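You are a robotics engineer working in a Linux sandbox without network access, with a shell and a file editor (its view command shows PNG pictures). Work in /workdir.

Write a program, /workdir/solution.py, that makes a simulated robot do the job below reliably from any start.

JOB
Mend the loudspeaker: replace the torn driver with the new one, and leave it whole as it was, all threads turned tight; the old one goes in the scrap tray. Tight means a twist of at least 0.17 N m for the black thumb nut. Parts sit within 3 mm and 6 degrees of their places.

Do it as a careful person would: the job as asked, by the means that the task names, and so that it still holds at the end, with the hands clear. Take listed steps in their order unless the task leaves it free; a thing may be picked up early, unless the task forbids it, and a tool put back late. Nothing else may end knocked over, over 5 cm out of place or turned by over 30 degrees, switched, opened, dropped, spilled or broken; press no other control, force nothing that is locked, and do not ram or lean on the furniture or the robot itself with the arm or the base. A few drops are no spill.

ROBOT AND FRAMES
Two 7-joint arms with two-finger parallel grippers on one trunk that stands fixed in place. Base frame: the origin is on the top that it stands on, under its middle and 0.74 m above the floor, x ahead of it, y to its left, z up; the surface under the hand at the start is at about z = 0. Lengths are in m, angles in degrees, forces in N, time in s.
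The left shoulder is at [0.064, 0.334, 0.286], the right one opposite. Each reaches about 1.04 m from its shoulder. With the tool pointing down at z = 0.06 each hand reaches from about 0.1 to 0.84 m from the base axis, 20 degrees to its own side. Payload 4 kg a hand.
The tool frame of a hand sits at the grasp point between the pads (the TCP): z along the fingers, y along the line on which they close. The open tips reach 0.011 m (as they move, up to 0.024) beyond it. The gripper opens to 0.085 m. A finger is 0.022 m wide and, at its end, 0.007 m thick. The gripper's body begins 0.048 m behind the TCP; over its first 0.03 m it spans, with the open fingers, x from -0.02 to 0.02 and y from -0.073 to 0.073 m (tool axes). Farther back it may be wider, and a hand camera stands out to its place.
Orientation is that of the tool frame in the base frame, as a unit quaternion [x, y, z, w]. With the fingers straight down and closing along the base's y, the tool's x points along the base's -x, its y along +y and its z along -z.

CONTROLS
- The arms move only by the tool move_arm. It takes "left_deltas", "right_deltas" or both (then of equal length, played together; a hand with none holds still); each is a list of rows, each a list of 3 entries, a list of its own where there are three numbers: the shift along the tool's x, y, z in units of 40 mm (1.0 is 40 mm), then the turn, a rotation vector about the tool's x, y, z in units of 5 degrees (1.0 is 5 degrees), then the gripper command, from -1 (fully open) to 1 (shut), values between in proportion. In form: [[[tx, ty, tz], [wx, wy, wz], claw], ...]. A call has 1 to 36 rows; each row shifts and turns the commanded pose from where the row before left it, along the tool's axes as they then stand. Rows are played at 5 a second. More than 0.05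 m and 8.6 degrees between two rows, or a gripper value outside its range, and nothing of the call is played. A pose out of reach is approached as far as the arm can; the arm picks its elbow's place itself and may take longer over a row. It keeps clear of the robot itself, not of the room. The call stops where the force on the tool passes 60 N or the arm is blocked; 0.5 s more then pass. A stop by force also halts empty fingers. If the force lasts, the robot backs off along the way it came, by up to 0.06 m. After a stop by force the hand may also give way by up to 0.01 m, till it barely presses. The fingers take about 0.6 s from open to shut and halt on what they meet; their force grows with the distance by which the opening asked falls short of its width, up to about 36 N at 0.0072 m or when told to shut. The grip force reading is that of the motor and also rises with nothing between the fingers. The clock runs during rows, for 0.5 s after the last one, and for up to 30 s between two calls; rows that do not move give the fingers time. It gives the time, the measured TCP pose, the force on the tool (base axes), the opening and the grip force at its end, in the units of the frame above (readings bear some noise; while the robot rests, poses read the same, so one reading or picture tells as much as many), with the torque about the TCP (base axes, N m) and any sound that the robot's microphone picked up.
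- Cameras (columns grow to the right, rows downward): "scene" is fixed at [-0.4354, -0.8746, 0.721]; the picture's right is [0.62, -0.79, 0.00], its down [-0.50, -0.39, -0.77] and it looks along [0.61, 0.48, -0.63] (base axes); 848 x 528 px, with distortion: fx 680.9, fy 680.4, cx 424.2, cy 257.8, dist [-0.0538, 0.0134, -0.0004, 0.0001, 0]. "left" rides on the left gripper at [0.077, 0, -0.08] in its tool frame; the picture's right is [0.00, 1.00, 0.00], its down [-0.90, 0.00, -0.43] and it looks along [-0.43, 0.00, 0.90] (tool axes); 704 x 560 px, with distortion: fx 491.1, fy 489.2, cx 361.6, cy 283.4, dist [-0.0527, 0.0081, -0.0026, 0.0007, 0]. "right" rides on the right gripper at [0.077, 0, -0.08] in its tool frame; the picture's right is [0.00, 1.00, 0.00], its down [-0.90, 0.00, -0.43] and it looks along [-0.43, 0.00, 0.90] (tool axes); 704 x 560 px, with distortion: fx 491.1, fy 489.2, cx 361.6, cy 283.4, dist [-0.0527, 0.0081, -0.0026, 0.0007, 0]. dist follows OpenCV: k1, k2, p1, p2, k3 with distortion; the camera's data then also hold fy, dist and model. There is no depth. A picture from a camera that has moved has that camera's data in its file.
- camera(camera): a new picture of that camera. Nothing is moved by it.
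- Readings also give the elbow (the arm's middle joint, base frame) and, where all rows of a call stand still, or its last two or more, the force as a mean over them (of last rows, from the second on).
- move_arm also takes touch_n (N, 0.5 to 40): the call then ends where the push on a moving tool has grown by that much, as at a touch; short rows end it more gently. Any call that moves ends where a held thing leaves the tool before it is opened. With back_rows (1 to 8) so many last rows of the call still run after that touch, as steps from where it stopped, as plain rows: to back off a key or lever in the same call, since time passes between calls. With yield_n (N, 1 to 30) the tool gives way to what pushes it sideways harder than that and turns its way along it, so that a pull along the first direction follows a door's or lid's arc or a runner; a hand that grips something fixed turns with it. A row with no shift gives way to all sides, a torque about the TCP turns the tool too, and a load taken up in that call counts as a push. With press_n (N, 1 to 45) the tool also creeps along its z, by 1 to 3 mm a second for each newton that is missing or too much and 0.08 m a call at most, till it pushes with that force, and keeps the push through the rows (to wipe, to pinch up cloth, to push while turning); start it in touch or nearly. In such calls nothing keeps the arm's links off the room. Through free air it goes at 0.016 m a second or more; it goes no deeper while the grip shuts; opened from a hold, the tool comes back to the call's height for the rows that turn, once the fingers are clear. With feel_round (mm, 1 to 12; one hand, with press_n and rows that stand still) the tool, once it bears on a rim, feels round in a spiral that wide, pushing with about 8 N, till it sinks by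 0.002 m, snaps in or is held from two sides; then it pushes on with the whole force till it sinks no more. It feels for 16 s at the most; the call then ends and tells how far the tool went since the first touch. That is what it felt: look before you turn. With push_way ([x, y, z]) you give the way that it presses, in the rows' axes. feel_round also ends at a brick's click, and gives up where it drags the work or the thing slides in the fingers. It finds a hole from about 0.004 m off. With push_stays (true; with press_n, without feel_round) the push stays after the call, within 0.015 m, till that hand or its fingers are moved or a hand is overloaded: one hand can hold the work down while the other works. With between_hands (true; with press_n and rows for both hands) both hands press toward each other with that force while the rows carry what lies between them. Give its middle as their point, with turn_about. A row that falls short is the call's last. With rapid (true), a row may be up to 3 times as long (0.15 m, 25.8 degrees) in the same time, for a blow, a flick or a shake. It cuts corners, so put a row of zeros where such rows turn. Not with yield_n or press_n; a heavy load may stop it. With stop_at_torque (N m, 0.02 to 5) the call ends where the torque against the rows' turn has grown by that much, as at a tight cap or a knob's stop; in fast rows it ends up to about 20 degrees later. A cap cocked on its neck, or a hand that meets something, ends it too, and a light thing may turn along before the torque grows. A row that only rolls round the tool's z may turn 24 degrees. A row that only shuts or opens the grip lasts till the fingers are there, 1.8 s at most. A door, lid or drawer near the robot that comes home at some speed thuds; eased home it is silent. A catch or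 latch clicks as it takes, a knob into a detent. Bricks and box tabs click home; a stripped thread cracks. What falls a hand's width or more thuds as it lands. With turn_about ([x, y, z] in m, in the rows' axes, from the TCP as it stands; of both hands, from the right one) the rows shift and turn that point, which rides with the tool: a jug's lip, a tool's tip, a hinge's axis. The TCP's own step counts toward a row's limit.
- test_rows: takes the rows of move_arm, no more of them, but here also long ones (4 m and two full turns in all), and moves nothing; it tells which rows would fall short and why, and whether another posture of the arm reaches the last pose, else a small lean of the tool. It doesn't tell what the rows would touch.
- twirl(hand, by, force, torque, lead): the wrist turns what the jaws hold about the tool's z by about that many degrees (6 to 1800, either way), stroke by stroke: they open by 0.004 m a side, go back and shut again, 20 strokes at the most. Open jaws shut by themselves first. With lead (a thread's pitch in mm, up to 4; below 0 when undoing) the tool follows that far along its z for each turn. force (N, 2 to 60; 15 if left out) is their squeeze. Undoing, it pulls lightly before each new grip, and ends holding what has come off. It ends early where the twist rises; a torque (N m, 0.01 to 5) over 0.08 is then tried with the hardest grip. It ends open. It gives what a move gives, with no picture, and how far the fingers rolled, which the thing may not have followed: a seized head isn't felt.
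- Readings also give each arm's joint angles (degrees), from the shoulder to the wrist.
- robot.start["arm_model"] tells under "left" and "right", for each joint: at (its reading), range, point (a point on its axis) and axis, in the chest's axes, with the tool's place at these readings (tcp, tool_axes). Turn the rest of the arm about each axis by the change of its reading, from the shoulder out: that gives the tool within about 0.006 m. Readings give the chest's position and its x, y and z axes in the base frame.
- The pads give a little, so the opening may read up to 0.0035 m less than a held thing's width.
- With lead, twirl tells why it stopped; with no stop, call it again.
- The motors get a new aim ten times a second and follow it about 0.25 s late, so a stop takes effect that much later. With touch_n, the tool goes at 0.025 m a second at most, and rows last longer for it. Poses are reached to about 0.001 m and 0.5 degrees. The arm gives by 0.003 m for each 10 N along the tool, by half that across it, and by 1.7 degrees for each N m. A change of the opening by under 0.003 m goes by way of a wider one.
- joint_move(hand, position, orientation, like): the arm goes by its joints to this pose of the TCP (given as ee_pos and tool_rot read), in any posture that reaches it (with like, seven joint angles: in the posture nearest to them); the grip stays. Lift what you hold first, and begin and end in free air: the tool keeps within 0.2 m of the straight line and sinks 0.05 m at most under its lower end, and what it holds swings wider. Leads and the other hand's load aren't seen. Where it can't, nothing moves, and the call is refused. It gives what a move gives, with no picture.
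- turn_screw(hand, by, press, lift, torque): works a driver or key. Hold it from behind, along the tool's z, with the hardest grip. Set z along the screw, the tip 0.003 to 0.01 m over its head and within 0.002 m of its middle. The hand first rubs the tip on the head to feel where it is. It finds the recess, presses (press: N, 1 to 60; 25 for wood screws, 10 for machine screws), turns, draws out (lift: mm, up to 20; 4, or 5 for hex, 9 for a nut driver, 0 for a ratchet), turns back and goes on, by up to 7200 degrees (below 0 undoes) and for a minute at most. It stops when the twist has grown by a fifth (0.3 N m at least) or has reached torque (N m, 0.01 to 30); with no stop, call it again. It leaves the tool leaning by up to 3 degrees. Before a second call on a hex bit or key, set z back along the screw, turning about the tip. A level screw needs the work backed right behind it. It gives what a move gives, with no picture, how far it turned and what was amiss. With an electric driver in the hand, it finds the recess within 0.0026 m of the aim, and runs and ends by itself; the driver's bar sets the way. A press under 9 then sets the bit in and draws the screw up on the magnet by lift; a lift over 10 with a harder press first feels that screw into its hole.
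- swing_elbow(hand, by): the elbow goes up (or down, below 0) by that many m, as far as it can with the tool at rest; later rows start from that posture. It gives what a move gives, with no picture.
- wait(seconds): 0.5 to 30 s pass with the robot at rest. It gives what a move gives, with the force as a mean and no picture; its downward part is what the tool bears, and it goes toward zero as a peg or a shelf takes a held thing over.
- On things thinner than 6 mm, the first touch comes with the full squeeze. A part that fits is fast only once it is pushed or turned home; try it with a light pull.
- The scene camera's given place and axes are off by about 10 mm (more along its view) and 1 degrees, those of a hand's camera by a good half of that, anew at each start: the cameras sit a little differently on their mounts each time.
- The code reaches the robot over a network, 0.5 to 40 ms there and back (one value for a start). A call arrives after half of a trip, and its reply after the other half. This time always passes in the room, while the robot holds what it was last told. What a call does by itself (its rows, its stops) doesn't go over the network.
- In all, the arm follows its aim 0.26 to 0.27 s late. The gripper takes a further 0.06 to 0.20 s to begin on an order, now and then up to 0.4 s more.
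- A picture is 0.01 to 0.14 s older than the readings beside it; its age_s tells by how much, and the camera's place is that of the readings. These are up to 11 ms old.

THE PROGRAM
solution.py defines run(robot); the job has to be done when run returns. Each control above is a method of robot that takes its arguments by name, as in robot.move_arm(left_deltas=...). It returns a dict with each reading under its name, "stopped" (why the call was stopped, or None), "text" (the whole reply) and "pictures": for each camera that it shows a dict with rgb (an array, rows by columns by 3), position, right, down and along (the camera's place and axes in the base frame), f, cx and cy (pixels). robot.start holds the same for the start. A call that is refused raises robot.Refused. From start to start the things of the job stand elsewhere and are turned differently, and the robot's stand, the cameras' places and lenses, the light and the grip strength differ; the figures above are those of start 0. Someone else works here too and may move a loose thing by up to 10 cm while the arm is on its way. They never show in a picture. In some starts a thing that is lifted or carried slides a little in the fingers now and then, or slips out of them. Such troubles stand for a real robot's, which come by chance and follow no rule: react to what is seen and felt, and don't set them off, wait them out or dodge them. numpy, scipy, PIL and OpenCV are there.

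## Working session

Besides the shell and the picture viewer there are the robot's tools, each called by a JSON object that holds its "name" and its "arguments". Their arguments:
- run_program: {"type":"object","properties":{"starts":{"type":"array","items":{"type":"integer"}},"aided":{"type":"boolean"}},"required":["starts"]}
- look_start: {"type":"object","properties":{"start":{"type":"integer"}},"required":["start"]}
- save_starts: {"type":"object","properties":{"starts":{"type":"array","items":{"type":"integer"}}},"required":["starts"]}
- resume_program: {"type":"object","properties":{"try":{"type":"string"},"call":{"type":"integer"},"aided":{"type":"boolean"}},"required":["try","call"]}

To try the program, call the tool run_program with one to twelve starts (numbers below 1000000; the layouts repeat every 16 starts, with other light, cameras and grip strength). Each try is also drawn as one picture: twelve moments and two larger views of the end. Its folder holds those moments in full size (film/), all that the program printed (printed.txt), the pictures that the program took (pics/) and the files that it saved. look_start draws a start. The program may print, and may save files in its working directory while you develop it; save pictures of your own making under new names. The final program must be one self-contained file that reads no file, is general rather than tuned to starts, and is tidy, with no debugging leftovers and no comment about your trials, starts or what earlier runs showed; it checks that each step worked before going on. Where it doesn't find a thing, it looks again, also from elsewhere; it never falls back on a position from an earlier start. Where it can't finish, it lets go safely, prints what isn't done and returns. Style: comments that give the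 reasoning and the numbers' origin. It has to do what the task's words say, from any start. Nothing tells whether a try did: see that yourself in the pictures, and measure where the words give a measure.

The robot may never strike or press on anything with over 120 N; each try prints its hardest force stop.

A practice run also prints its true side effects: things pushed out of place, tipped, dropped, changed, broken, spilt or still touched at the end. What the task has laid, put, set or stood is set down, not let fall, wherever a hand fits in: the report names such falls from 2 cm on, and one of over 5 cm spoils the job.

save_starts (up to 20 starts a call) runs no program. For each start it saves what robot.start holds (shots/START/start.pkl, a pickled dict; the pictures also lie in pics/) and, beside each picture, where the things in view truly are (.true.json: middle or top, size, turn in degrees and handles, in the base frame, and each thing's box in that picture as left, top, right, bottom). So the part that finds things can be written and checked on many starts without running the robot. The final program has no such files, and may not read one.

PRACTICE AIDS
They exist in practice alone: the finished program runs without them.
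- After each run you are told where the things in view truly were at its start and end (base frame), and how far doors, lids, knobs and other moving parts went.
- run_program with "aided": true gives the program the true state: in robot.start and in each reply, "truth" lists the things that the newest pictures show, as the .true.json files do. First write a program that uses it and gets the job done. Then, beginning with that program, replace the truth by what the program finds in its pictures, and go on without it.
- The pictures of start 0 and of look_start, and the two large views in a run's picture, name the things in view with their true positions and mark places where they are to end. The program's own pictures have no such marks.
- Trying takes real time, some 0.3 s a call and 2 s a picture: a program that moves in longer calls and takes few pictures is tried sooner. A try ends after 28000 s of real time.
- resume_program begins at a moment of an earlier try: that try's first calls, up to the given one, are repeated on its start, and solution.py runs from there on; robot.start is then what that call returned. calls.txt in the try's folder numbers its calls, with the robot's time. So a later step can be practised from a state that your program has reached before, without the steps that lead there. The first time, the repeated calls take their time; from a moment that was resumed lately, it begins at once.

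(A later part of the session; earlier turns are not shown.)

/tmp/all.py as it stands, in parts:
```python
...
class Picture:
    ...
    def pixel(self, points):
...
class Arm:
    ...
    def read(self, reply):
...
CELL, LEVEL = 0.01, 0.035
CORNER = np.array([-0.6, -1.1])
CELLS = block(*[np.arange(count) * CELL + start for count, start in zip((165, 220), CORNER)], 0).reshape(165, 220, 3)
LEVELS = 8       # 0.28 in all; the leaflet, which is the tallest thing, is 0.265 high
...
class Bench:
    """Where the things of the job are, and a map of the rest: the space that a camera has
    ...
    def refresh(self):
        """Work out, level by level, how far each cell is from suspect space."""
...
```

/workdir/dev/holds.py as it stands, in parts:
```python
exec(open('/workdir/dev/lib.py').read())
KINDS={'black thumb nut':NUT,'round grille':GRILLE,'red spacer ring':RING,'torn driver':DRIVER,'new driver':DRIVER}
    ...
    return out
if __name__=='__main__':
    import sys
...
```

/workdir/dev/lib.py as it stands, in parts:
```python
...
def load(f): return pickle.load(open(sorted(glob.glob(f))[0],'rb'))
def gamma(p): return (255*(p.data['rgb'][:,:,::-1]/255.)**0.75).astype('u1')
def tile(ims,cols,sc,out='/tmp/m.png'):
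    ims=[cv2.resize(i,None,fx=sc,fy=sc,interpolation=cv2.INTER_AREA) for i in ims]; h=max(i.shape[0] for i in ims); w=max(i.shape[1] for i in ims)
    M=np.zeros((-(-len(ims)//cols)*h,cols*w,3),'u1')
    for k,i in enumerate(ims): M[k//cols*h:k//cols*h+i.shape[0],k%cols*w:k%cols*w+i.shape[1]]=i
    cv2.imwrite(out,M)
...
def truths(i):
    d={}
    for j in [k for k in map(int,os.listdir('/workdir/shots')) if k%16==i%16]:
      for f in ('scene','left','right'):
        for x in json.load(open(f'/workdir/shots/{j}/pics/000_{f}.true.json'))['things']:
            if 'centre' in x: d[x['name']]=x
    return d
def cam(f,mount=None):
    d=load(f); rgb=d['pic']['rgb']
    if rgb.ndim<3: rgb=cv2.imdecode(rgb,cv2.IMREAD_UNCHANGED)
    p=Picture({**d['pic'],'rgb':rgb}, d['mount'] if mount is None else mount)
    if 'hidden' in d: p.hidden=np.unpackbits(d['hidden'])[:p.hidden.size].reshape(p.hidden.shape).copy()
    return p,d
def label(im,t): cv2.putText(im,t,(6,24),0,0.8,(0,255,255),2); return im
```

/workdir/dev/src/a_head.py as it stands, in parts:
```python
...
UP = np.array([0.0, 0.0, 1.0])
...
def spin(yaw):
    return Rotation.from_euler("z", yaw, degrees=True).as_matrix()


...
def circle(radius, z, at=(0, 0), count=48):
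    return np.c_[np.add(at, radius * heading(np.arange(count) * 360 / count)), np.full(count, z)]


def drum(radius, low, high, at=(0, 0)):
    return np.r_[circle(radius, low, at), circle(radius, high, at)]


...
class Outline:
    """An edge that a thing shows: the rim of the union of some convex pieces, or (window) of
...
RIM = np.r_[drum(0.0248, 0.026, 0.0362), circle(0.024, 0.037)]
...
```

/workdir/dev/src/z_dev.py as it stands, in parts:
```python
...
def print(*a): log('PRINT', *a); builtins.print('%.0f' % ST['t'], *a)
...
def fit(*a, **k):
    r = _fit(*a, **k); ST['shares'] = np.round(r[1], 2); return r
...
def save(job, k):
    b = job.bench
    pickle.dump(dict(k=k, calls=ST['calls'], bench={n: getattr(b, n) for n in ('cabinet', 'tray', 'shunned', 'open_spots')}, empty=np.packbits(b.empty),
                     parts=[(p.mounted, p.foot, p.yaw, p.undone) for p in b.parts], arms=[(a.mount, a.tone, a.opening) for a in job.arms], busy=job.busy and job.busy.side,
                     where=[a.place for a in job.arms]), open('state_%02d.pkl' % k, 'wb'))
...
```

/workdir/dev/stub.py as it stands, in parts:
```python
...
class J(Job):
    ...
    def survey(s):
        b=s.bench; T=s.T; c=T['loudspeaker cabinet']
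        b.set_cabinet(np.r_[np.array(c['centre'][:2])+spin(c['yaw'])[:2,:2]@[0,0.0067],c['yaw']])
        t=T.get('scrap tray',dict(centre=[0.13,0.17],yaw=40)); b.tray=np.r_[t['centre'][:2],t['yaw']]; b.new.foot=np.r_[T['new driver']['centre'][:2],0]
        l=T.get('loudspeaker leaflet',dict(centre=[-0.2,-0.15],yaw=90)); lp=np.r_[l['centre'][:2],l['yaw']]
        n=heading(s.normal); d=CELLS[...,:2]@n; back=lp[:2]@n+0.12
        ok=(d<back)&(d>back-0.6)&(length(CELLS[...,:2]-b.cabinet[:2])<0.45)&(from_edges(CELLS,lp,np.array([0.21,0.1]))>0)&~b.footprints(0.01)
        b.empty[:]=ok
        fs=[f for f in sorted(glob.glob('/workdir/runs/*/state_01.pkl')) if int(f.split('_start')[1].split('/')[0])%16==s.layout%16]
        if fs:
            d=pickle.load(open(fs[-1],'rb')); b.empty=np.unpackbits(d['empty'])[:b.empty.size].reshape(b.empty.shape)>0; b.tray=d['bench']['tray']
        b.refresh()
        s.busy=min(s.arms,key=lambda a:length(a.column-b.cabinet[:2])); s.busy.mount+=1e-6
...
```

```bash
cd /workdir && for s in 2 6 9 10 12; do echo == $s; grep -e INJECT -e 'find_part' -e 'examine' runs/018_start$s/log.txt | sed 's/  */ /g' | cut -c1-140 | awk '/INJECT/{n=0} {if (n++<3) print}'; done
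```

```text
== 2
 195.1 examine True [ 164.4 -463.8 0. ] best None | err [0.4 1.2 0. ] yaw -129.0 tilt 0
 195.1 find_part the new driver lean 0.0 yaw -0 [ 164.6 -463.7 0. ] | err [0.6 1.3 0. ] yaw -129.0 tilt 0
 227.1 INJECT DROP the new driver [ 162.5 -464.2 150.2]
 249.8 examine True [ 175.9 -474. 0. ] best 1.00 lean 0 | err [-1.1 2. 0. ] yaw -137.0 tilt 0
 249.8 find_part the new driver lean 0.0 yaw 0 [ 177.2 -474.9 0. ] | err [0.2 1.1 0. ] yaw -137.0 tilt 0
 282.2 INJECT DROP the new driver [ 221.4 -444.6 149.3]
 294.3 examine False [ 335.4 -448.6 0. ] best 0.19 lean 72 | err [ 158.4 -100.6 0. ] yaw -171.0 tilt 180
 298.6 examine False [ 183.8 -345.7 0. ] best 0.71 lean 180 | err [6.8 2.3 0. ] yaw -171.0 tilt 180
1206.5 INJECT DROP nut 1 [ 240.3 -168.2 260.4]
1220.4 examine False [ 256.6 -178.5 0. ] best 0.41 lean 80 | err [ 16.6 -10.5 -85. ] yaw 61.0 tilt 0
1252.8 examine False [ 229.2 -153.7 0. ] best 0.28 lean 80 | err [-13.8 18.3 -85. ] yaw 58.0 tilt 0
1357.3 INJECT DROP nut 1 [220.4 -60.6 65.7]
1371.2 examine True [235.6 -51.9 0. ] best 0.97 lean 80 | err [2.6 0.1 8. ] yaw 111.0 tilt 80
1371.2 find_part nut 1 lean 80 yaw 33 [241.6 -46.5 0. ] | err [8.6 5.5 8. ] yaw 111.0 tilt 80
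1446.1 INJECT DROP nut 1 [ 259.5 -381.8 156.1]
1457.5 examine False [ 219.6 -385.3 0. ] best 0.45 lean 80 | err [-1.4 -0.3 0. ] yaw -90.0 tilt 135
1462.6 examine False [ 174.3 -365.5 0. ] best 0.25 lean 0 | err [-46.7 19.5 0. ] yaw -90.0 tilt 135
== 6
 110.4 examine True [ 230.4 -502.9 0. ] best None | err [ 0.4 -0.9 0. ] yaw -67.0 tilt 0
 110.4 find_part the new driver lean 0.0 yaw 0 [ 230.3 -501. 0. ] | err [0.3 1. 0. ] yaw -67.0 tilt 0
 135.8 INJECT DROP the new driver [ 229.4 -501.4 151.7]
 154.6 examine False [ 179.8 -554.5 0. ] best 0.38 lean 0 | err [-191.2 79.5 0. ] yaw -59.0 tilt 0
 158.1 examine False [ 224.9 -596. 0. ] best 0.38 lean 72 | err [-146.1 38. 0. ] yaw -59.0 tilt 0
 210.7 INJECT DROP the new driver [ 331.5 -556.1 150.7]
 222.9 examine True [ 373.2 -542.4 0. ] best 0.81 lean 72 | err [ 5.2 4.6 17. ] yaw -86.0 tilt 73
 222.9 find_part the new driver lean 72 yaw 15 [ 379.6 -543.4 0. ] | err [11.6 3.6 17. ] yaw -86.0 tilt 73
2673.0 INJECT DROP nut 1 [ 226.6 -208.9 260.5]
2686.0 examine False [ 231.8 -198.2 0. ] best 0.25 lean 0 | err [ 5.8 10.8 -85. ] yaw 40.0 tilt 0
2689.6 examine False [ 230.6 -202.9 85. ] best 0.37 lean 80 | err [4.6 6.1 0. ] yaw 40.0 tilt 0
3664.2 INJECT DROP nut 1 [ 260.1 -439.9 65.1]
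3677.2 examine False [ 223.3 -357. 0. ] best 0.33 lean 0 | err [ 2.3 -36. -89. ] yaw -51.0 tilt 0
3682.7 examine False [ 353.4 -430. 4. ] best 0.27 lean 80 | err [ 132.4 -109. -85. ] yaw -51.0 tilt 0
== 9
 109.7 examine True [ 261.4 -515.8 0. ] best None | err [-0.6 0.2 0. ] yaw -11.0 tilt 0
 109.7 find_part the new driver lean 0.0 yaw -0 [ 262.4 -515.2 0. ] | err [0.4 0.8 0. ] yaw -11.0 tilt 0
 141.8 INJECT DROP the new driver [ 356.8 -334.2 311.6]
 152.6 examine True [ 376. -293.7 0. ] best 1.00 lean 0 | err [ 1. -2.7 0. ] yaw 23.0 tilt 0
 152.6 find_part the new driver lean 0.0 yaw -0 [ 376. -290.4 0. ] | err [1. 0.6 0. ] yaw 23.0 tilt 0
 181.1 INJECT DROP the new driver [ 257.9 -149.6 253.3]
 191.6 examine False [ 286.6 -224.8 0. ] best 0.57 lean 72 | err [-16.4 -15.8 16. ] yaw 63.0 tilt 73
 197.8 examine False [334. -98.8 0. ] best 0.32 lean 72 | err [ 31. 110.2 16. ] yaw 63.0 tilt 73
1880.9 INJECT DROP nut 1 [ 327.2 -176.1 159.8]
1891.9 examine True [ 324.9 -178.8 0. ] best 0.98 lean 0 | err [-2.1 -1.8 0. ] yaw 139.0 tilt 0
1891.9 find_part nut 1 lean 0.0 yaw 0 [ 327.3 -176.7 0. ] | err [0.3 0.3 0. ] yaw 139.0 tilt 0
1914.3 INJECT DROP nut 1 [ 313.5 -143. 186.9]
1925.2 examine True [ 319.1 -132.8 0. ] best 1.00 lean 80 | err [3.1 6.2 8. ] yaw 145.0 tilt 80
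1925.2 find_part nut 1 lean 80 yaw 61 [ 320.9 -129.1 0. ] | err [4.9 9.9 8. ] yaw 145.0 tilt 80
1991.5 INJECT DROP nut 1 [ 317.6 -120.2 189.6]
2002.6 examine True [ 323.4 -132.9 0. ] best 0.90 lean 80 | err [2.4 1.1 8. ] yaw 22.0 tilt 80
2002.6 find_part nut 1 lean 80 yaw 285 [ 323.4 -142.5 0. ] | err [ 2.4 -8.5 8. ] yaw 22.0 tilt 80
2064.2 INJECT DROP nut 1 [ 339.6 -140.8 35.8]
2080.8 examine True [ 353.3 -151.2 0. ] best 0.88 lean 80 | err [3.3 2.8 7. ] yaw -160.0 tilt 80
2080.8 find_part nut 1 lean 80 yaw 318 [ 358.1 -159.8 0. ] | err [ 8.1 -5.8 7. ] yaw -160.0 tilt 80
== 10
 187.9 examine True [ 269.1 -507.9 0. ] best None | err [ 1.1 -1.9 0. ] yaw 34.0 tilt 0
 187.9 find_part the new driver lean 0.0 yaw 0 [ 268.8 -505.8 0. ] | err [0.8 0.2 0. ] yaw 34.0 tilt 0
 212.0 INJECT DROP the new driver [ 287.5 -487.6 212.4]
 227.5 examine False [ 242. -486. 0.] best 0.24 lean 72 | err [ 3. 0. 16.] yaw 60.0 tilt 73
 232.9 examine False [ 393.7 -469.7 0. ] best 0.15 lean 72 | err [154.7 16.3 16. ] yaw 60.0 tilt 73
2256.7 INJECT DROP nut 1 [ 290.3 -137.9 161.2]
2273.6 examine False [ 290.7 -173.8 0. ] best 0.47 lean 80 | err [ 78.7 11.2 -89. ] yaw -103.0 tilt 0
2280.8 examine False [ 300.6 -100.1 0. ] best 0.29 lean 80 | err [ 88.6 84.9 -89. ] yaw -103.0 tilt 0
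2521.1 INJECT DROP nut 1 [ 361.8 -320.2 135. ]
2533.6 examine True [ 400.2 -285.6 0. ] best 0.89 lean 80 | err [ 2.2 -2.6 6. ] yaw 53.0 tilt 80
2533.6 find_part nut 1 lean 80 yaw 321 [ 406.3 -288.7 0. ] | err [ 8.3 -5.7 6. ] yaw 53.0 tilt 80
2600.3 INJECT DROP nut 1 [ 360.1 -320. 65. ]
2614.2 examine False [ 400.3 -404.5 4. ] best 0.21 lean 80 | err [ 40.3 -193.5 10. ] yaw 177.0 tilt 80
2621.4 examine False [ 287.7 -255.9 0. ] best 0.46 lean 80 | err [-72.3 -44.9 6. ] yaw 177.0 tilt 80
2699.8 INJECT DROP nut 1 [ 363.1 -320.9 38.6]
2725.0 examine True [ 421.2 -345. 0. ] best 1.00 lean 180 | err [-0.8 2. 0. ] yaw 96.0 tilt 180
2725.0 find_part nut 1 lean 180 yaw -0 [ 422.8 -346.5 0. ] | err [0.8 0.5 0. ] yaw 96.0 tilt 180
== 12
 108.8 examine True [ 153.7 -366.4 0. ] best None | err [-1.3 0.6 0. ] yaw 93.0 tilt 0
 108.8 find_part the new driver lean 0.0 yaw -0 [ 154.2 -365.5 0. ] | err [-0.8 1.5 0. ] yaw 93.0 tilt 0
 127.0 INJECT DROP the new driver [ 153.4 -365.3 152. ]
 142.2 examine False [ 202. -299.7 0. ] best 0.46 lean 72 | err [-59. 114.3 0. ] yaw 34.0 tilt 180
 151.2 examine True [ 256.2 -408. 0. ] best 1.00 lean 180 | err [-4.8 6. 0. ] yaw 34.0 tilt 180
2266.0 INJECT DROP nut 1 [ 382.7 -230.8 161.3]
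2276.7 examine False [ 325.8 -226.7 0. ] best 0.56 lean 80 | err [ 44.8 -53.7 0. ] yaw -130.0 tilt 0
2281.8 examine False [ 385.5 -302.3 0. ] best 0.24 lean 80 | err [127.5 -14.3 -89. ] yaw -42.0 tilt 0
```

```bash
cd /workdir && cat > dev/shw.py <<'E'
# shw.py run:time:name ...  crops round the true thing
exec(open('/workdir/dev/lib.py').read())
import sys
def nearest_cam(run,t):
    fs=sorted(glob.glob(f'/workdir/runs/{run.replace("_","_start")}/cam_*.pkl')); return min(fs,key=lambda f:abs(float(f[-10:-4])-t))
def crop(im,c,h=110,sc=2):
    c=np.array(c).astype(int); big=cv2.copyMakeBorder(im,400,400,400,400,0); c=np.clip(c,-250,900)+400
    return cv2.resize(big[c[1]-h:c[1]+h,c[0]-h:c[0]+h],None,fx=sc,fy=sc)
if __name__=='__main__':
    ims=[]
    for a in sys.argv[1:]:
        run,t,name=a.split(':'); p,d=cam(nearest_cam(run,float(t)))
        c=[x for x in d['truth'] if name in x['name'] and 'centre' in x]
        if 'nut' in name: c=[x for x in c if abs(x['centre'][2]-0.104)>0.002] or c
        print(a,c[:1])
        im=gamma(p); ims.append(label(crop(im,p.pixel(np.array(c[0]['centre'])) if c else p.middle,130,1.5),a))
    tile(ims,4,1)
E
python3 dev/shw.py 018_2:298.6:new 018_6:222.9:new 018_9:191.6:new 018_10:227.5:new 018_12:151.2:new 018_15:259.9:new 018_2:1220.4:nut 018_6:2689.6:nut 018_2:1457.5:nut 018_10:2621.4:nut 018_12:2276.7:nut 018_9:2080.8:nut | cut -c1-220
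```

```text
018_2:298.6:new [{'name': 'new driver', 'centre': [0.177, -0.348, 0.019], 'size': [0.05, 0.05, 0.037], 'yaw': -171.0, 'tilt': 180, 'foot_top_z': [0.0, 0.037]}]
018_6:222.9:new [{'name': 'new driver', 'centre': [0.368, -0.547, 0.022], 'size': [0.05, 0.05, 0.037], 'yaw': -86.0, 'tilt': 73, 'foot_top_z': [-0.017, 0.06]}]
018_9:191.6:new [{'name': 'new driver', 'centre': [0.303, -0.209, 0.022], 'size': [0.05, 0.05, 0.037], 'yaw': 63.0, 'tilt': 73, 'foot_top_z': [-0.016, 0.06]}]
018_10:227.5:new [{'name': 'new driver', 'centre': [0.239, -0.486, 0.022], 'size': [0.05, 0.05, 0.037], 'yaw': 60.0, 'tilt': 73, 'foot_top_z': [-0.016, 0.06]}]
018_12:151.2:new [{'name': 'new driver', 'centre': [0.261, -0.414, 0.019], 'size': [0.05, 0.05, 0.037], 'yaw': 34.0, 'tilt': 180, 'foot_top_z': [0.0, 0.037]}]
018_15:259.9:new [{'name': 'new driver', 'centre': [0.44, -0.501, 0.019], 'size': [0.05, 0.05, 0.037], 'yaw': 75.0, 'tilt': 0, 'foot_top_z': [0.0, 0.037]}]
018_2:1220.4:nut [{'name': 'black thumb nut', 'centre': [0.24, -0.168, 0.1], 'size': [0.025, 0.025, 0.03], 'yaw': 61.0, 'tilt': 0, 'foot_top_z': [0.085, 0.115]}]
018_6:2689.6:nut [{'name': 'black thumb nut', 'centre': [0.226, -0.209, 0.1], 'size': [0.025, 0.025, 0.03], 'yaw': 40.0, 'tilt': 0, 'foot_top_z': [0.085, 0.115]}]
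018_2:1457.5:nut [{'name': 'black thumb nut', 'centre': [0.221, -0.385, 0.019], 'size': [0.025, 0.025, 0.03], 'yaw': -90.0, 'tilt': 135, 'foot_top_z': [0.0, 0.039]}]
018_10:2621.4:nut [{'name': 'black thumb nut', 'centre': [0.36, -0.211, 0.011], 'size': [0.025, 0.025, 0.03], 'yaw': 177.0, 'tilt': 80, 'foot_top_z': [-0.006, 0.029]}]
018_12:2276.7:nut [{'name': 'black thumb nut', 'centre': [0.281, -0.173, 0.015], 'size': [0.025, 0.025, 0.03], 'yaw': -130.0, 'tilt': 0, 'foot_top_z': [0.0, 0.03]}]
018_9:2080.8:nut [{'name': 'black thumb nut', 'centre': [0.35, -0.154, 0.011], 'size': [0.025, 0.025, 0.03], 'yaw': -160.0, 'tilt': 80, 'foot_top_z': [-0.007, 0.03]}]
```

View /tmp/m.png

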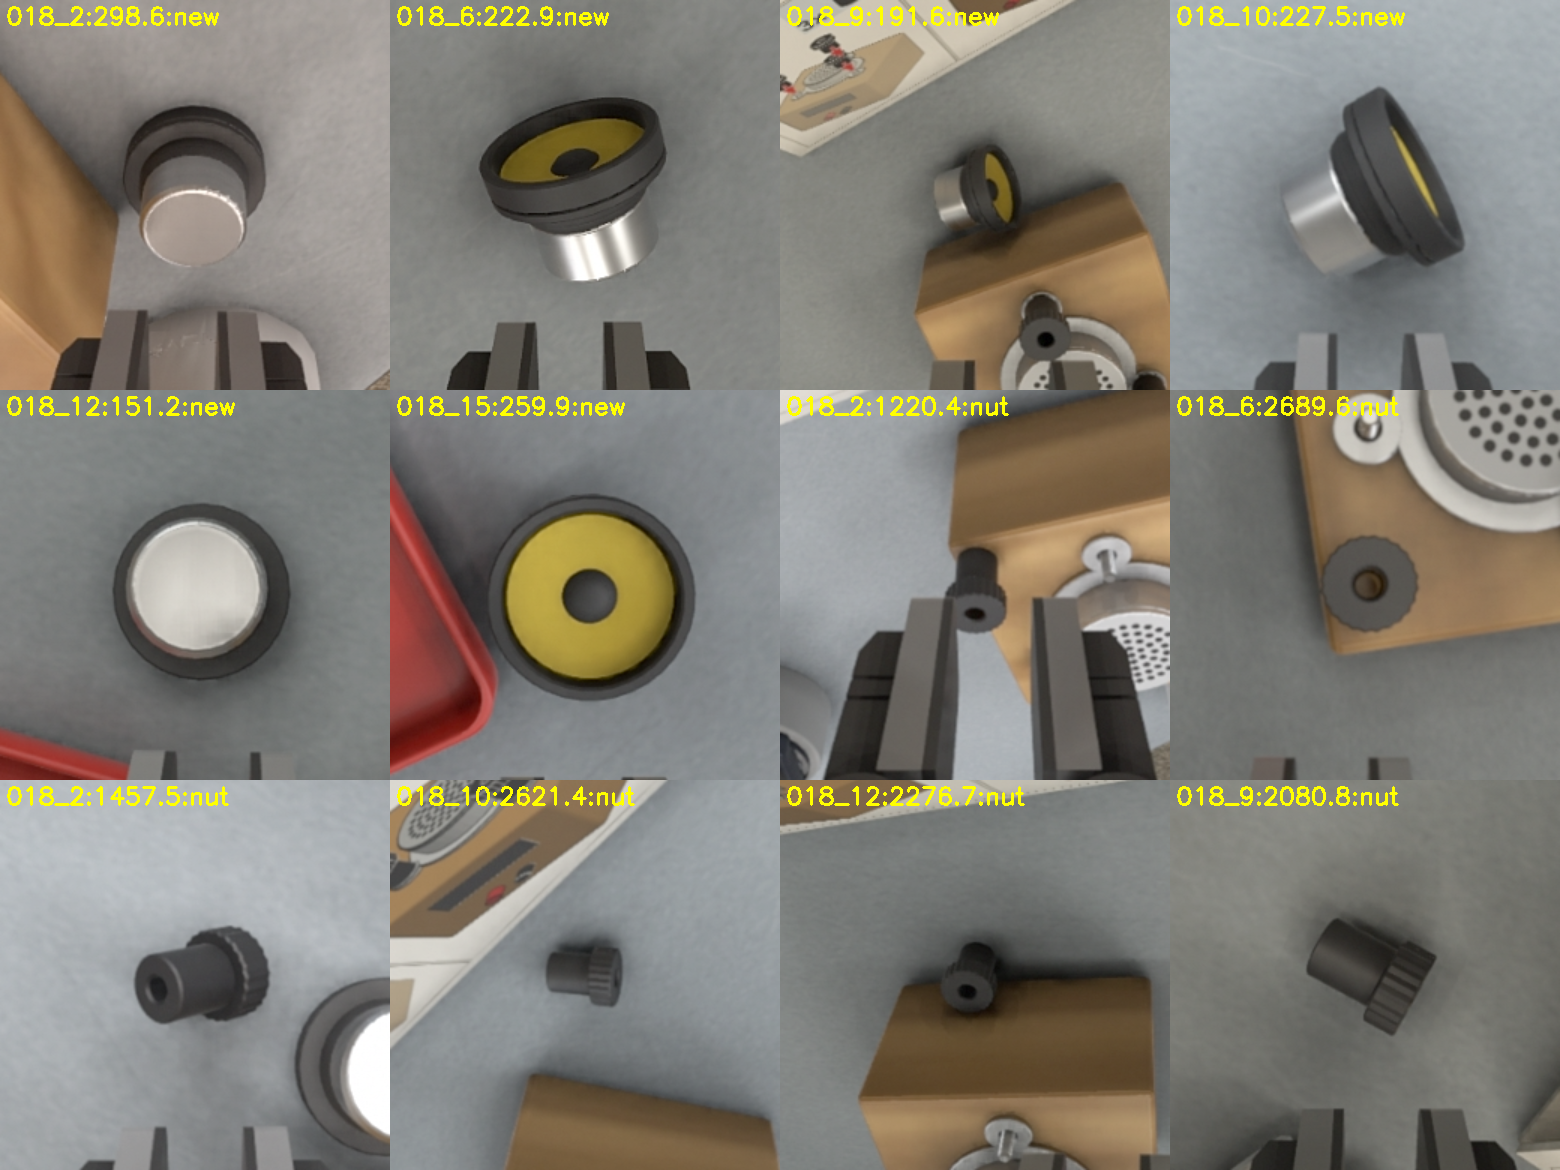

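```bash
cd /workdir && for s in 2 6 9 10 12; do echo == $s; grep -B2 -e STOP -e FORCE -e 'leant' -e 'touches some' -e 'fell short' runs/018_start$s/log.txt | grep -v -e likely -e '^--' -e PRINT -e 'hardest press' -e examine -e STEP| sed 's/  */ /g; s/; the commanded pose is now the measured one//; s/(the readings are from after the stop)//' | cut -c1-165 | head -${N:-17}; done
```

```text
== 2
 620.4 replan: no way is clear
 620.4 replan: no way is clear
1229.6 FORCE [-6.9, 5.4, 15.7] [0.225, -0.1479, 0.1301]
1395.3 creep False to 26.6 at (254.7 -37.3 25.4 y34.0 t-42.2) f [ 0.2 0.5 -0.4]
1398.3 see_hold nut 1 True [0.96] sunk 0.0 foot-plan [-1.3 -0.1 1.6] dtilt -0.1 w 0.0245 | err [7.2 4.9 8.3] yaw 113.0 tilt 80
1411.4 STOP stopped in row 17 (left hand): the arm was blocked (upper arm on something outside) [0.2194, -0.0307, 0.2039] [-0.1, 0.9, 0.4] 0.0245
1679.4 drive left (515.9 -29.3 340.4 y-75.0 t12.0) top 0.34 q [40. 31. 13.] elb 0.02
1683.1 STOP stopped in row 12 (left hand): the force on the tool passed its limit at 60 N  [0.451, -0.1338, 0.2484] [-0.9, 0.0, 3.0] 0.0351
1685.0 STOP stopped in row 7 (left hand): the held thing left the tool [0.4808, -0.0754, 0.2786] [0.7, 0.3, -0.2] 0.0351
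1891.2 drive left (515.9 -29.3 340.4 y-75.0 t12.0) top 0.34 q [33. 31. -2.] elb 0.01
1899.7 STOP stopped in row 32 (left hand): the force on the tool passed its limit at 64 N  [0.427, -0.183, 0.2552] [0.6, 4.2, 7.6] 0.0815
1903.2 FORCE [1.8, -2.2, 9.7] [0.46, -0.1291, 0.2364]
1906.3 STOP stopped in row 12 (left hand): the held thing left the tool [0.3588, -0.2526, 0.3033] [-0.9, -1.1, 0.9] 0.029
2031.5 FORCE [-4.5, 0.7, 10.8] [0.3625, -0.1213, 0.2578]
2231.1 drive left (554.3 -184.1 335.7 y-60.0 t25.0) top 0.34 q [50. 41. 18.] elb 0.03
2234.7 STOP stopped in row 12 (left hand): the force on the tool passed its limit at 60 N  [0.4556, -0.2335, 0.2634] [-0.9, -2.7, 6.5] 0.0519
== 6
2840.2 drive left (14.0 -219.1 335.7 y-90.0 t25.0) top 0.34 q [93. 16. -5.] elb 0.02
2845.5 FORCE [2.2, 2.1, 13.5] [0.2508, -0.1924, 0.1325]
3126.9 STOP stopped in row 15 (left hand): the arm was blocked (upper arm on something outside) [0.1283, 0.1287, 0.3269] [0.0, 0.0, 1.1] 0.012
== 9
 786.1 drive right (488.3 -70.4 335.7 y15.0 t25.0) top 0.34 q [ 26. 11. -13.] elb 0.02
 790.3 FORCE [-4.1, -2.9, 25.0] [0.4502, 0.0014, 0.176]
 791.6 FORCE [-2.9, -2.7, 24.6] [0.4503, 0.0016, 0.176]
1456.5 drive right (363.7 -83.8 123.6 y15.0 t12.0) top 0.34 q [ 22. 23. -28.] elb 0.07
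1461.0 STOP stopped in row 17 (right hand): the force on the tool passed its limit at 71 N  [0.4529, -0.114, 0.1626] [-1.0, 0.8, 2.7] 0.012
1680.9 drive right (503.6 -96.8 335.7 y45.0 t25.0) top 0.34 q [ -2. 12. -30.] elb 0.04
1685.2 STOP stopped in row 16 (right hand): the force on the tool passed its limit at 67 N  [0.4887, -0.0713, 0.2519] [-0.2, 0.3, 0.1] 0.012
2226.9 text ['stops so far: 2, the hardest at 71 N']
2226.9 see_hold nut 1 True [1.] sunk 0.0 foot-plan [ 1. -0.1 0.2] dtilt 0.3 w 0.0244 | err [ 8.3 -6.8 7. ] yaw -161.0 tilt 80
2233.2 STOP stopped in row 27 (left hand): the arm was blocked (upper arm on something outside) [0.3229, -0.1505, 0.2178] [-16.5, -11.8, 14.8] 0.0244
2233.2 FORCE [-16.5, -11.8, 14.8] [0.3229, -0.1505, 0.2178]
2233.9 STOP stopped in row 1 (left hand): the arm was blocked (upper arm on something outside) [0.3153, -0.1556, 0.2252] [-17.8, -10.1, 14.3] 0.0244
2233.9 FORCE [-17.8, -10.1, 14.3] [0.3153, -0.1556, 0.2252]
2237.2 STOP stopped in row 2 (left hand): the arm was blocked (upper arm on something outside) [0.3039, -0.1626, 0.2339] [0.1, -5.0, -2.6] 0.0244
2237.8 STOP stopped in row 1 (left hand): the arm was blocked (upper arm on something outside) [0.3034, -0.1626, 0.2343] [1.1, -2.5, -4.3] 0.0244
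2239.1 STOP stopped in row 2 (left hand): the arm was blocked (upper arm on something outside) [0.3003, -0.164, 0.2368] [-0.4, -4.4, 0.3] 0.0244
2239.8 STOP stopped in row 1 (left hand): the arm was blocked (upper arm on something outside) [0.2987, -0.1641, 0.237] [1.8, 0.1, -5.3] 0.0244
== 10
2756.1 drive right (269.0 -484.6 65.7 y-120.0 t55.1) top 0.20 q [13. 50. 2.] elb 0.00
2756.1 see_hold nut 1 True [0.91] sunk 0.0 foot-plan [-1.5 0.1 -0.7] dtilt 0.5 w 0.0248 | err [-3.7 -7. 4.2] yaw 12.0 tilt 113
2757.9 FORCE [12.0, -8.6, 46.5] [0.2673, -0.4922, 0.0569]
2759.3 FORCE [12.3, -10.4, 47.5] [0.267, -0.4929, 0.0567]
== 12
2847.9 FORCE [0.4, 0.4, 60.1] [0.5337, -0.0235, 0.2461]
2849.3 FORCE [0.2, 0.3, 60.2] [0.5338, -0.0235, 0.246]
2850.1 STOP stopped in row 2 (right hand): the force on the tool passed its limit at 63 N  [0.5337, -0.0235, 0.2461] [-0.1, 0.4, 3.9] 0.0119
3340.0 drive right (509.1 -64.0 335.7 y45.0 t25.0) top 0.34 q [28. 13. 3.] elb 0.00
3344.3 STOP stopped in row 17 (right hand): the force on the tool passed its limit at 60 N  [0.5102, -0.0496, 0.158] [-1.0, -2.7, 0.7] 0.0129
3686.6 drive right (343.6 -465.4 397.1 y-25.5 t0.0) top 0.40 q [ 95. 2. 126.] elb 0.03
3692.9 untwist [ 0. -1. 25. 91. 1. 90. -0.]
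3697.8 STOP stopped in row 20 (left hand): the arm was blocked (upper arm on something outside) [0.0567, 0.0785, 0.4201] [0.6, -0.3, -1.2] 0.0854
3697.8 text ['the left upper arm leant on something, up to 35 N', 'stops so far: 3, the hardest at 63 N']
3698.9 STOP stopped in row 3 (left hand): the arm was blocked (upper arm on something outside) [0.053, 0.0819, 0.4202] [0.1, 0.2, 0.2] 0.0854
```

```bash
cd /workdir && cat > dev/mapv.py <<'E'
exec(open('/workdir/dev/lib.py').read())
import sys
def bench_of(f):
    d=load(f); b=Bench(d['bench']['open_spots']); b.__dict__.update(d['bench']); b.empty=np.unpackbits(d['empty'])[:b.empty.size].reshape(b.empty.shape)>0
    for p,v in zip(b.parts,d['parts']): p.mounted,p.foot,p.yaw,p.undone=v
    b.refresh(); return b
def mapim(b,lv,layout,raw=None):
    im=np.zeros((*CELLS.shape[:2],3),'u1'); im[b.leeway[LEVELS]>0]=(60,0,0); im[b.leeway[lv]>0]=(0,110,0); im[(b.empty[lv] if raw is None else raw)&(b.leeway[lv]>0)]=(0,200,0)
    im=cv2.resize(im,None,fx=4,fy=4,interpolation=0)
    l=truths(layout).get('loudspeaker leaflet')
    if l:
        c=np.array(l['centre'][:2])+(np.array([[1,1],[1,-1],[-1,-1],[-1,1]])*np.array(l['size'][:2])/2)@spin(l['yaw'])[:2,:2].T
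        cv2.polylines(im,[(((c-CORNER)/CELL+.5)*4)[:,::-1].astype(np.int32)],True,(255,255,255))
    return im[::-1,::-1][120:560,230:780].copy()
if __name__=='__main__':
    ims=[]
    for a in sys.argv[1:]:
        b=bench_of(f'/workdir/runs/{a.replace("_","_start")}/state_99.pkl')
        ims+=[label(mapim(b,lv,int(a.split('_')[1])%16),f'{a} {lv}') for lv in (0,3,6)]
    tile(ims,3,0.9)
E
python3 dev/mapv.py 018_9 018_2 018_15; python3 - <<'E'
import cv2
a=cv2.imread('/tmp/m.png'); b=cv2.imread('/workdir/shots/9/pics/000_scene.png'); c=cv2.imread('/workdir/shots/5/pics/000_scene.png')
import numpy as np
t=np.hstack([b,c]); t=cv2.resize(t,(a.shape[1],int(t.shape[0]*a.shape[1]/t.shape[1]))); cv2.imwrite('/tmp/m.png',np.vstack([a,t]))
E
```

```text
(no output)
```

View /tmp/m.png

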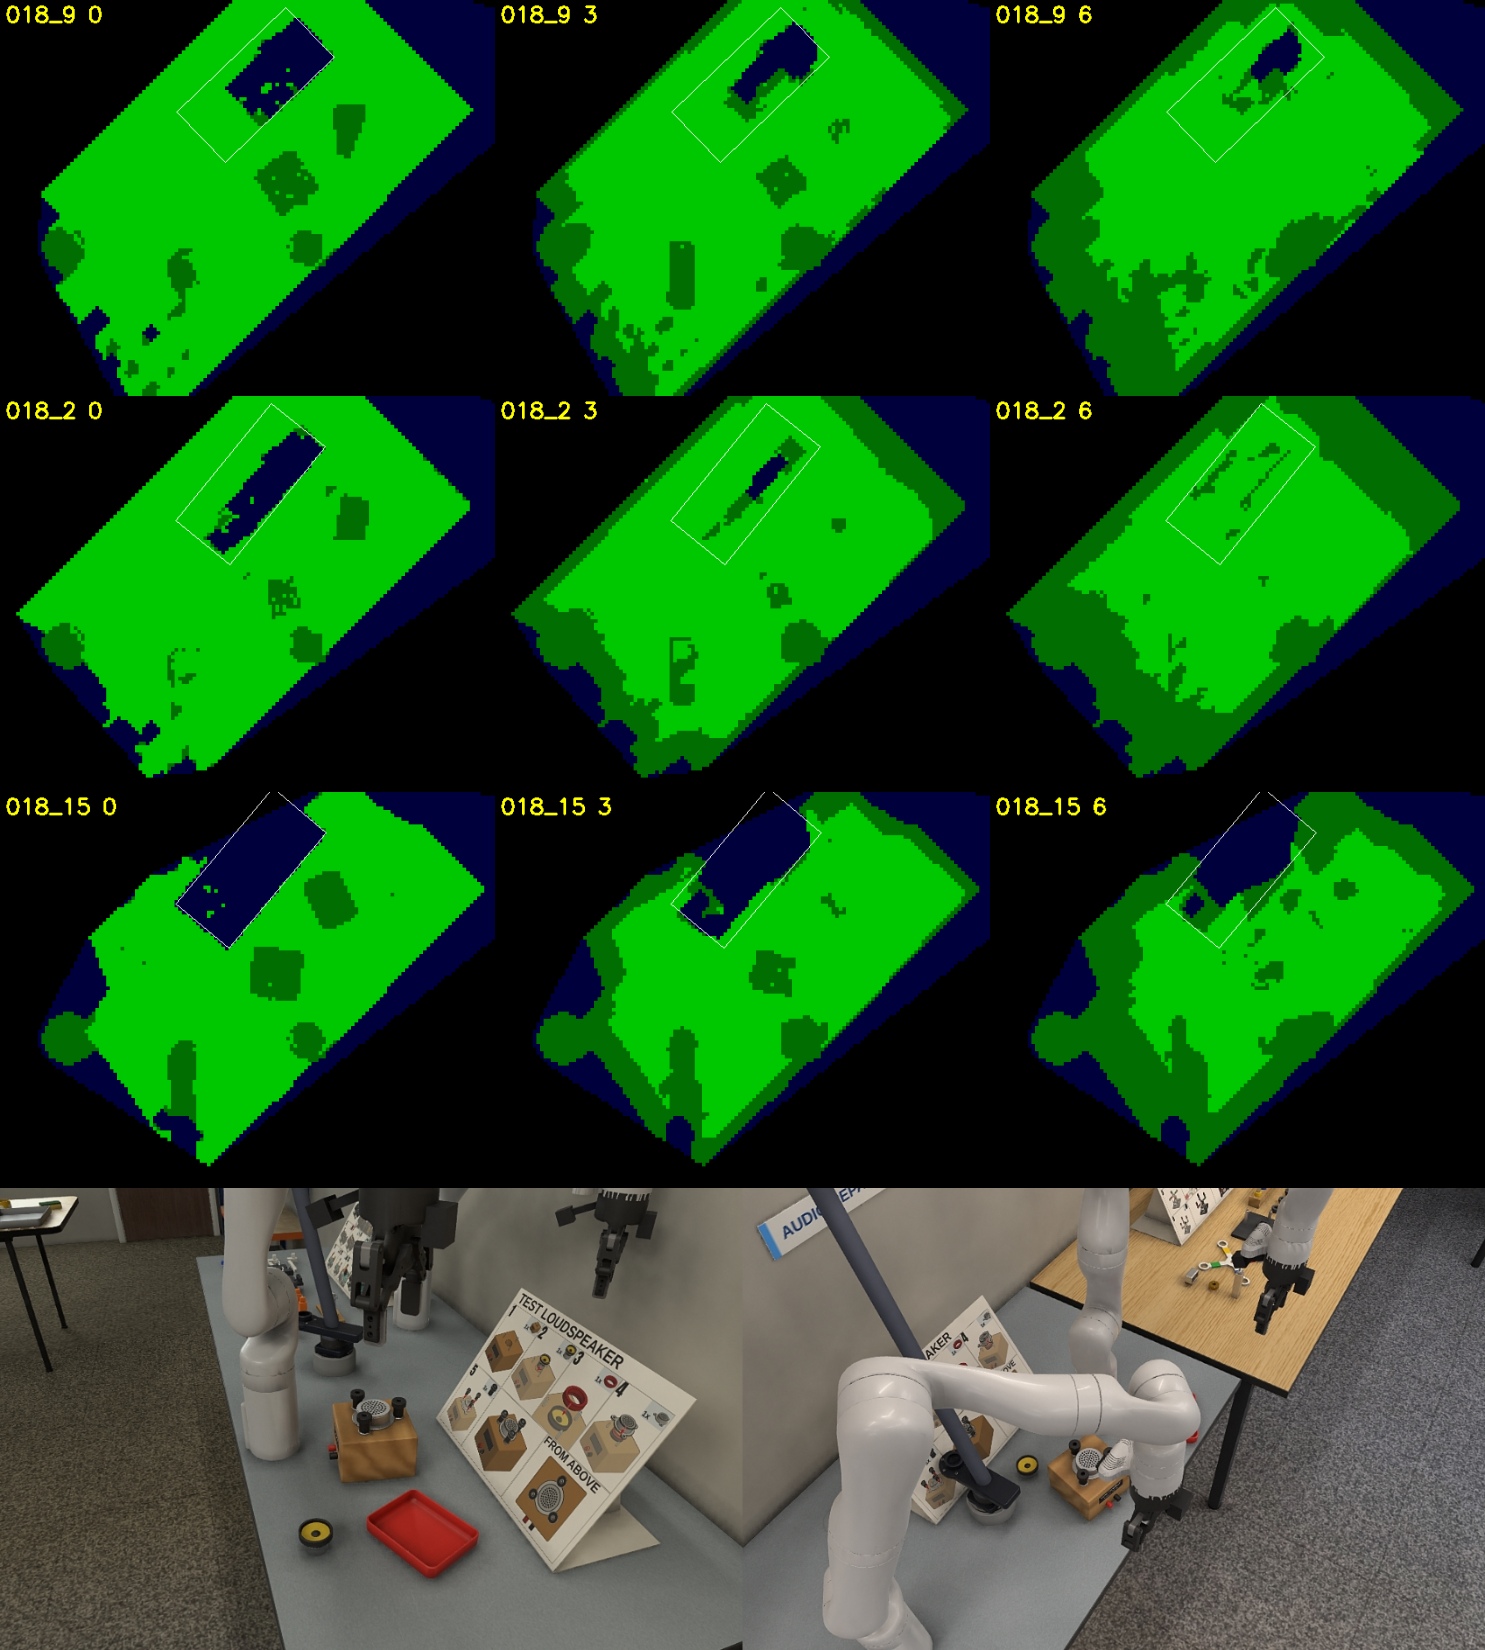

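```bash
cd /workdir && cat > /tmp/t3.py <<'E'
__name__='builtins'
exec(open('/workdir/dev/shw.py').read())
ims=[]
BASKET=np.r_[circle(0.0243,0.0255),circle(0.0225,0.0235),drum(0.020,0.0185,0.022)]
for run,t,yaw in (('018_10',227.5,None),('018_6',222.9,None)):
    p,d=cam(nearest_cam(run,t)); T=[x for x in d['truth'] if 'new' in x['name']][0]; c=np.array(T['centre']); best=None
    for y in range(0,360,30):
        def place(v):
            a=Rotation.from_euler('ZY',v[3:],degrees=True).as_matrix(); return a,v[:3]-a@UP*0.0185
        v,s=fit(p,[Outline([RIM,BASKET],'light',-1)],place,np.r_[c,y,73],(0.001,0.001,0.0003,20,0.3))
        if best is None or s[0]>best[1]: best=v,s[0]
    print(best,c); a,ft=place(best[0]); im=gamma(p); cc=p.pixel(c).astype(int); S=6
    big=cv2.resize(im[cc[1]-75:cc[1]+75,cc[0]-75:cc[0]+75],None,fx=S,fy=S,interpolation=cv2.INTER_CUBIC)
    for r,z in ((0.0248,0.0362),(0.0248,0.026),(0.020,0.0185),(0.0175,0.0),(0.0175,0.017)):
        for u in p.pixel(circle(r,z,count=90)@a.T+ft): cv2.circle(big,tuple(((u-cc+75.5)*S).astype(int).tolist()),1,(0,255,0),-1)
    ims.append(big)
tile(ims,2,1)
E
python3 /tmp/t3.py
```

```text
(array([  0.24,  -0.49,   0.02, 177.54,  73.43]), np.float64(0.8354430379746836)) [ 0.24 -0.49  0.02]
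(array([ 0.37, -0.55,  0.02, 15.34, 73.37]), np.float64(0.782051282051282)) [ 0.37 -0.55  0.02]
```

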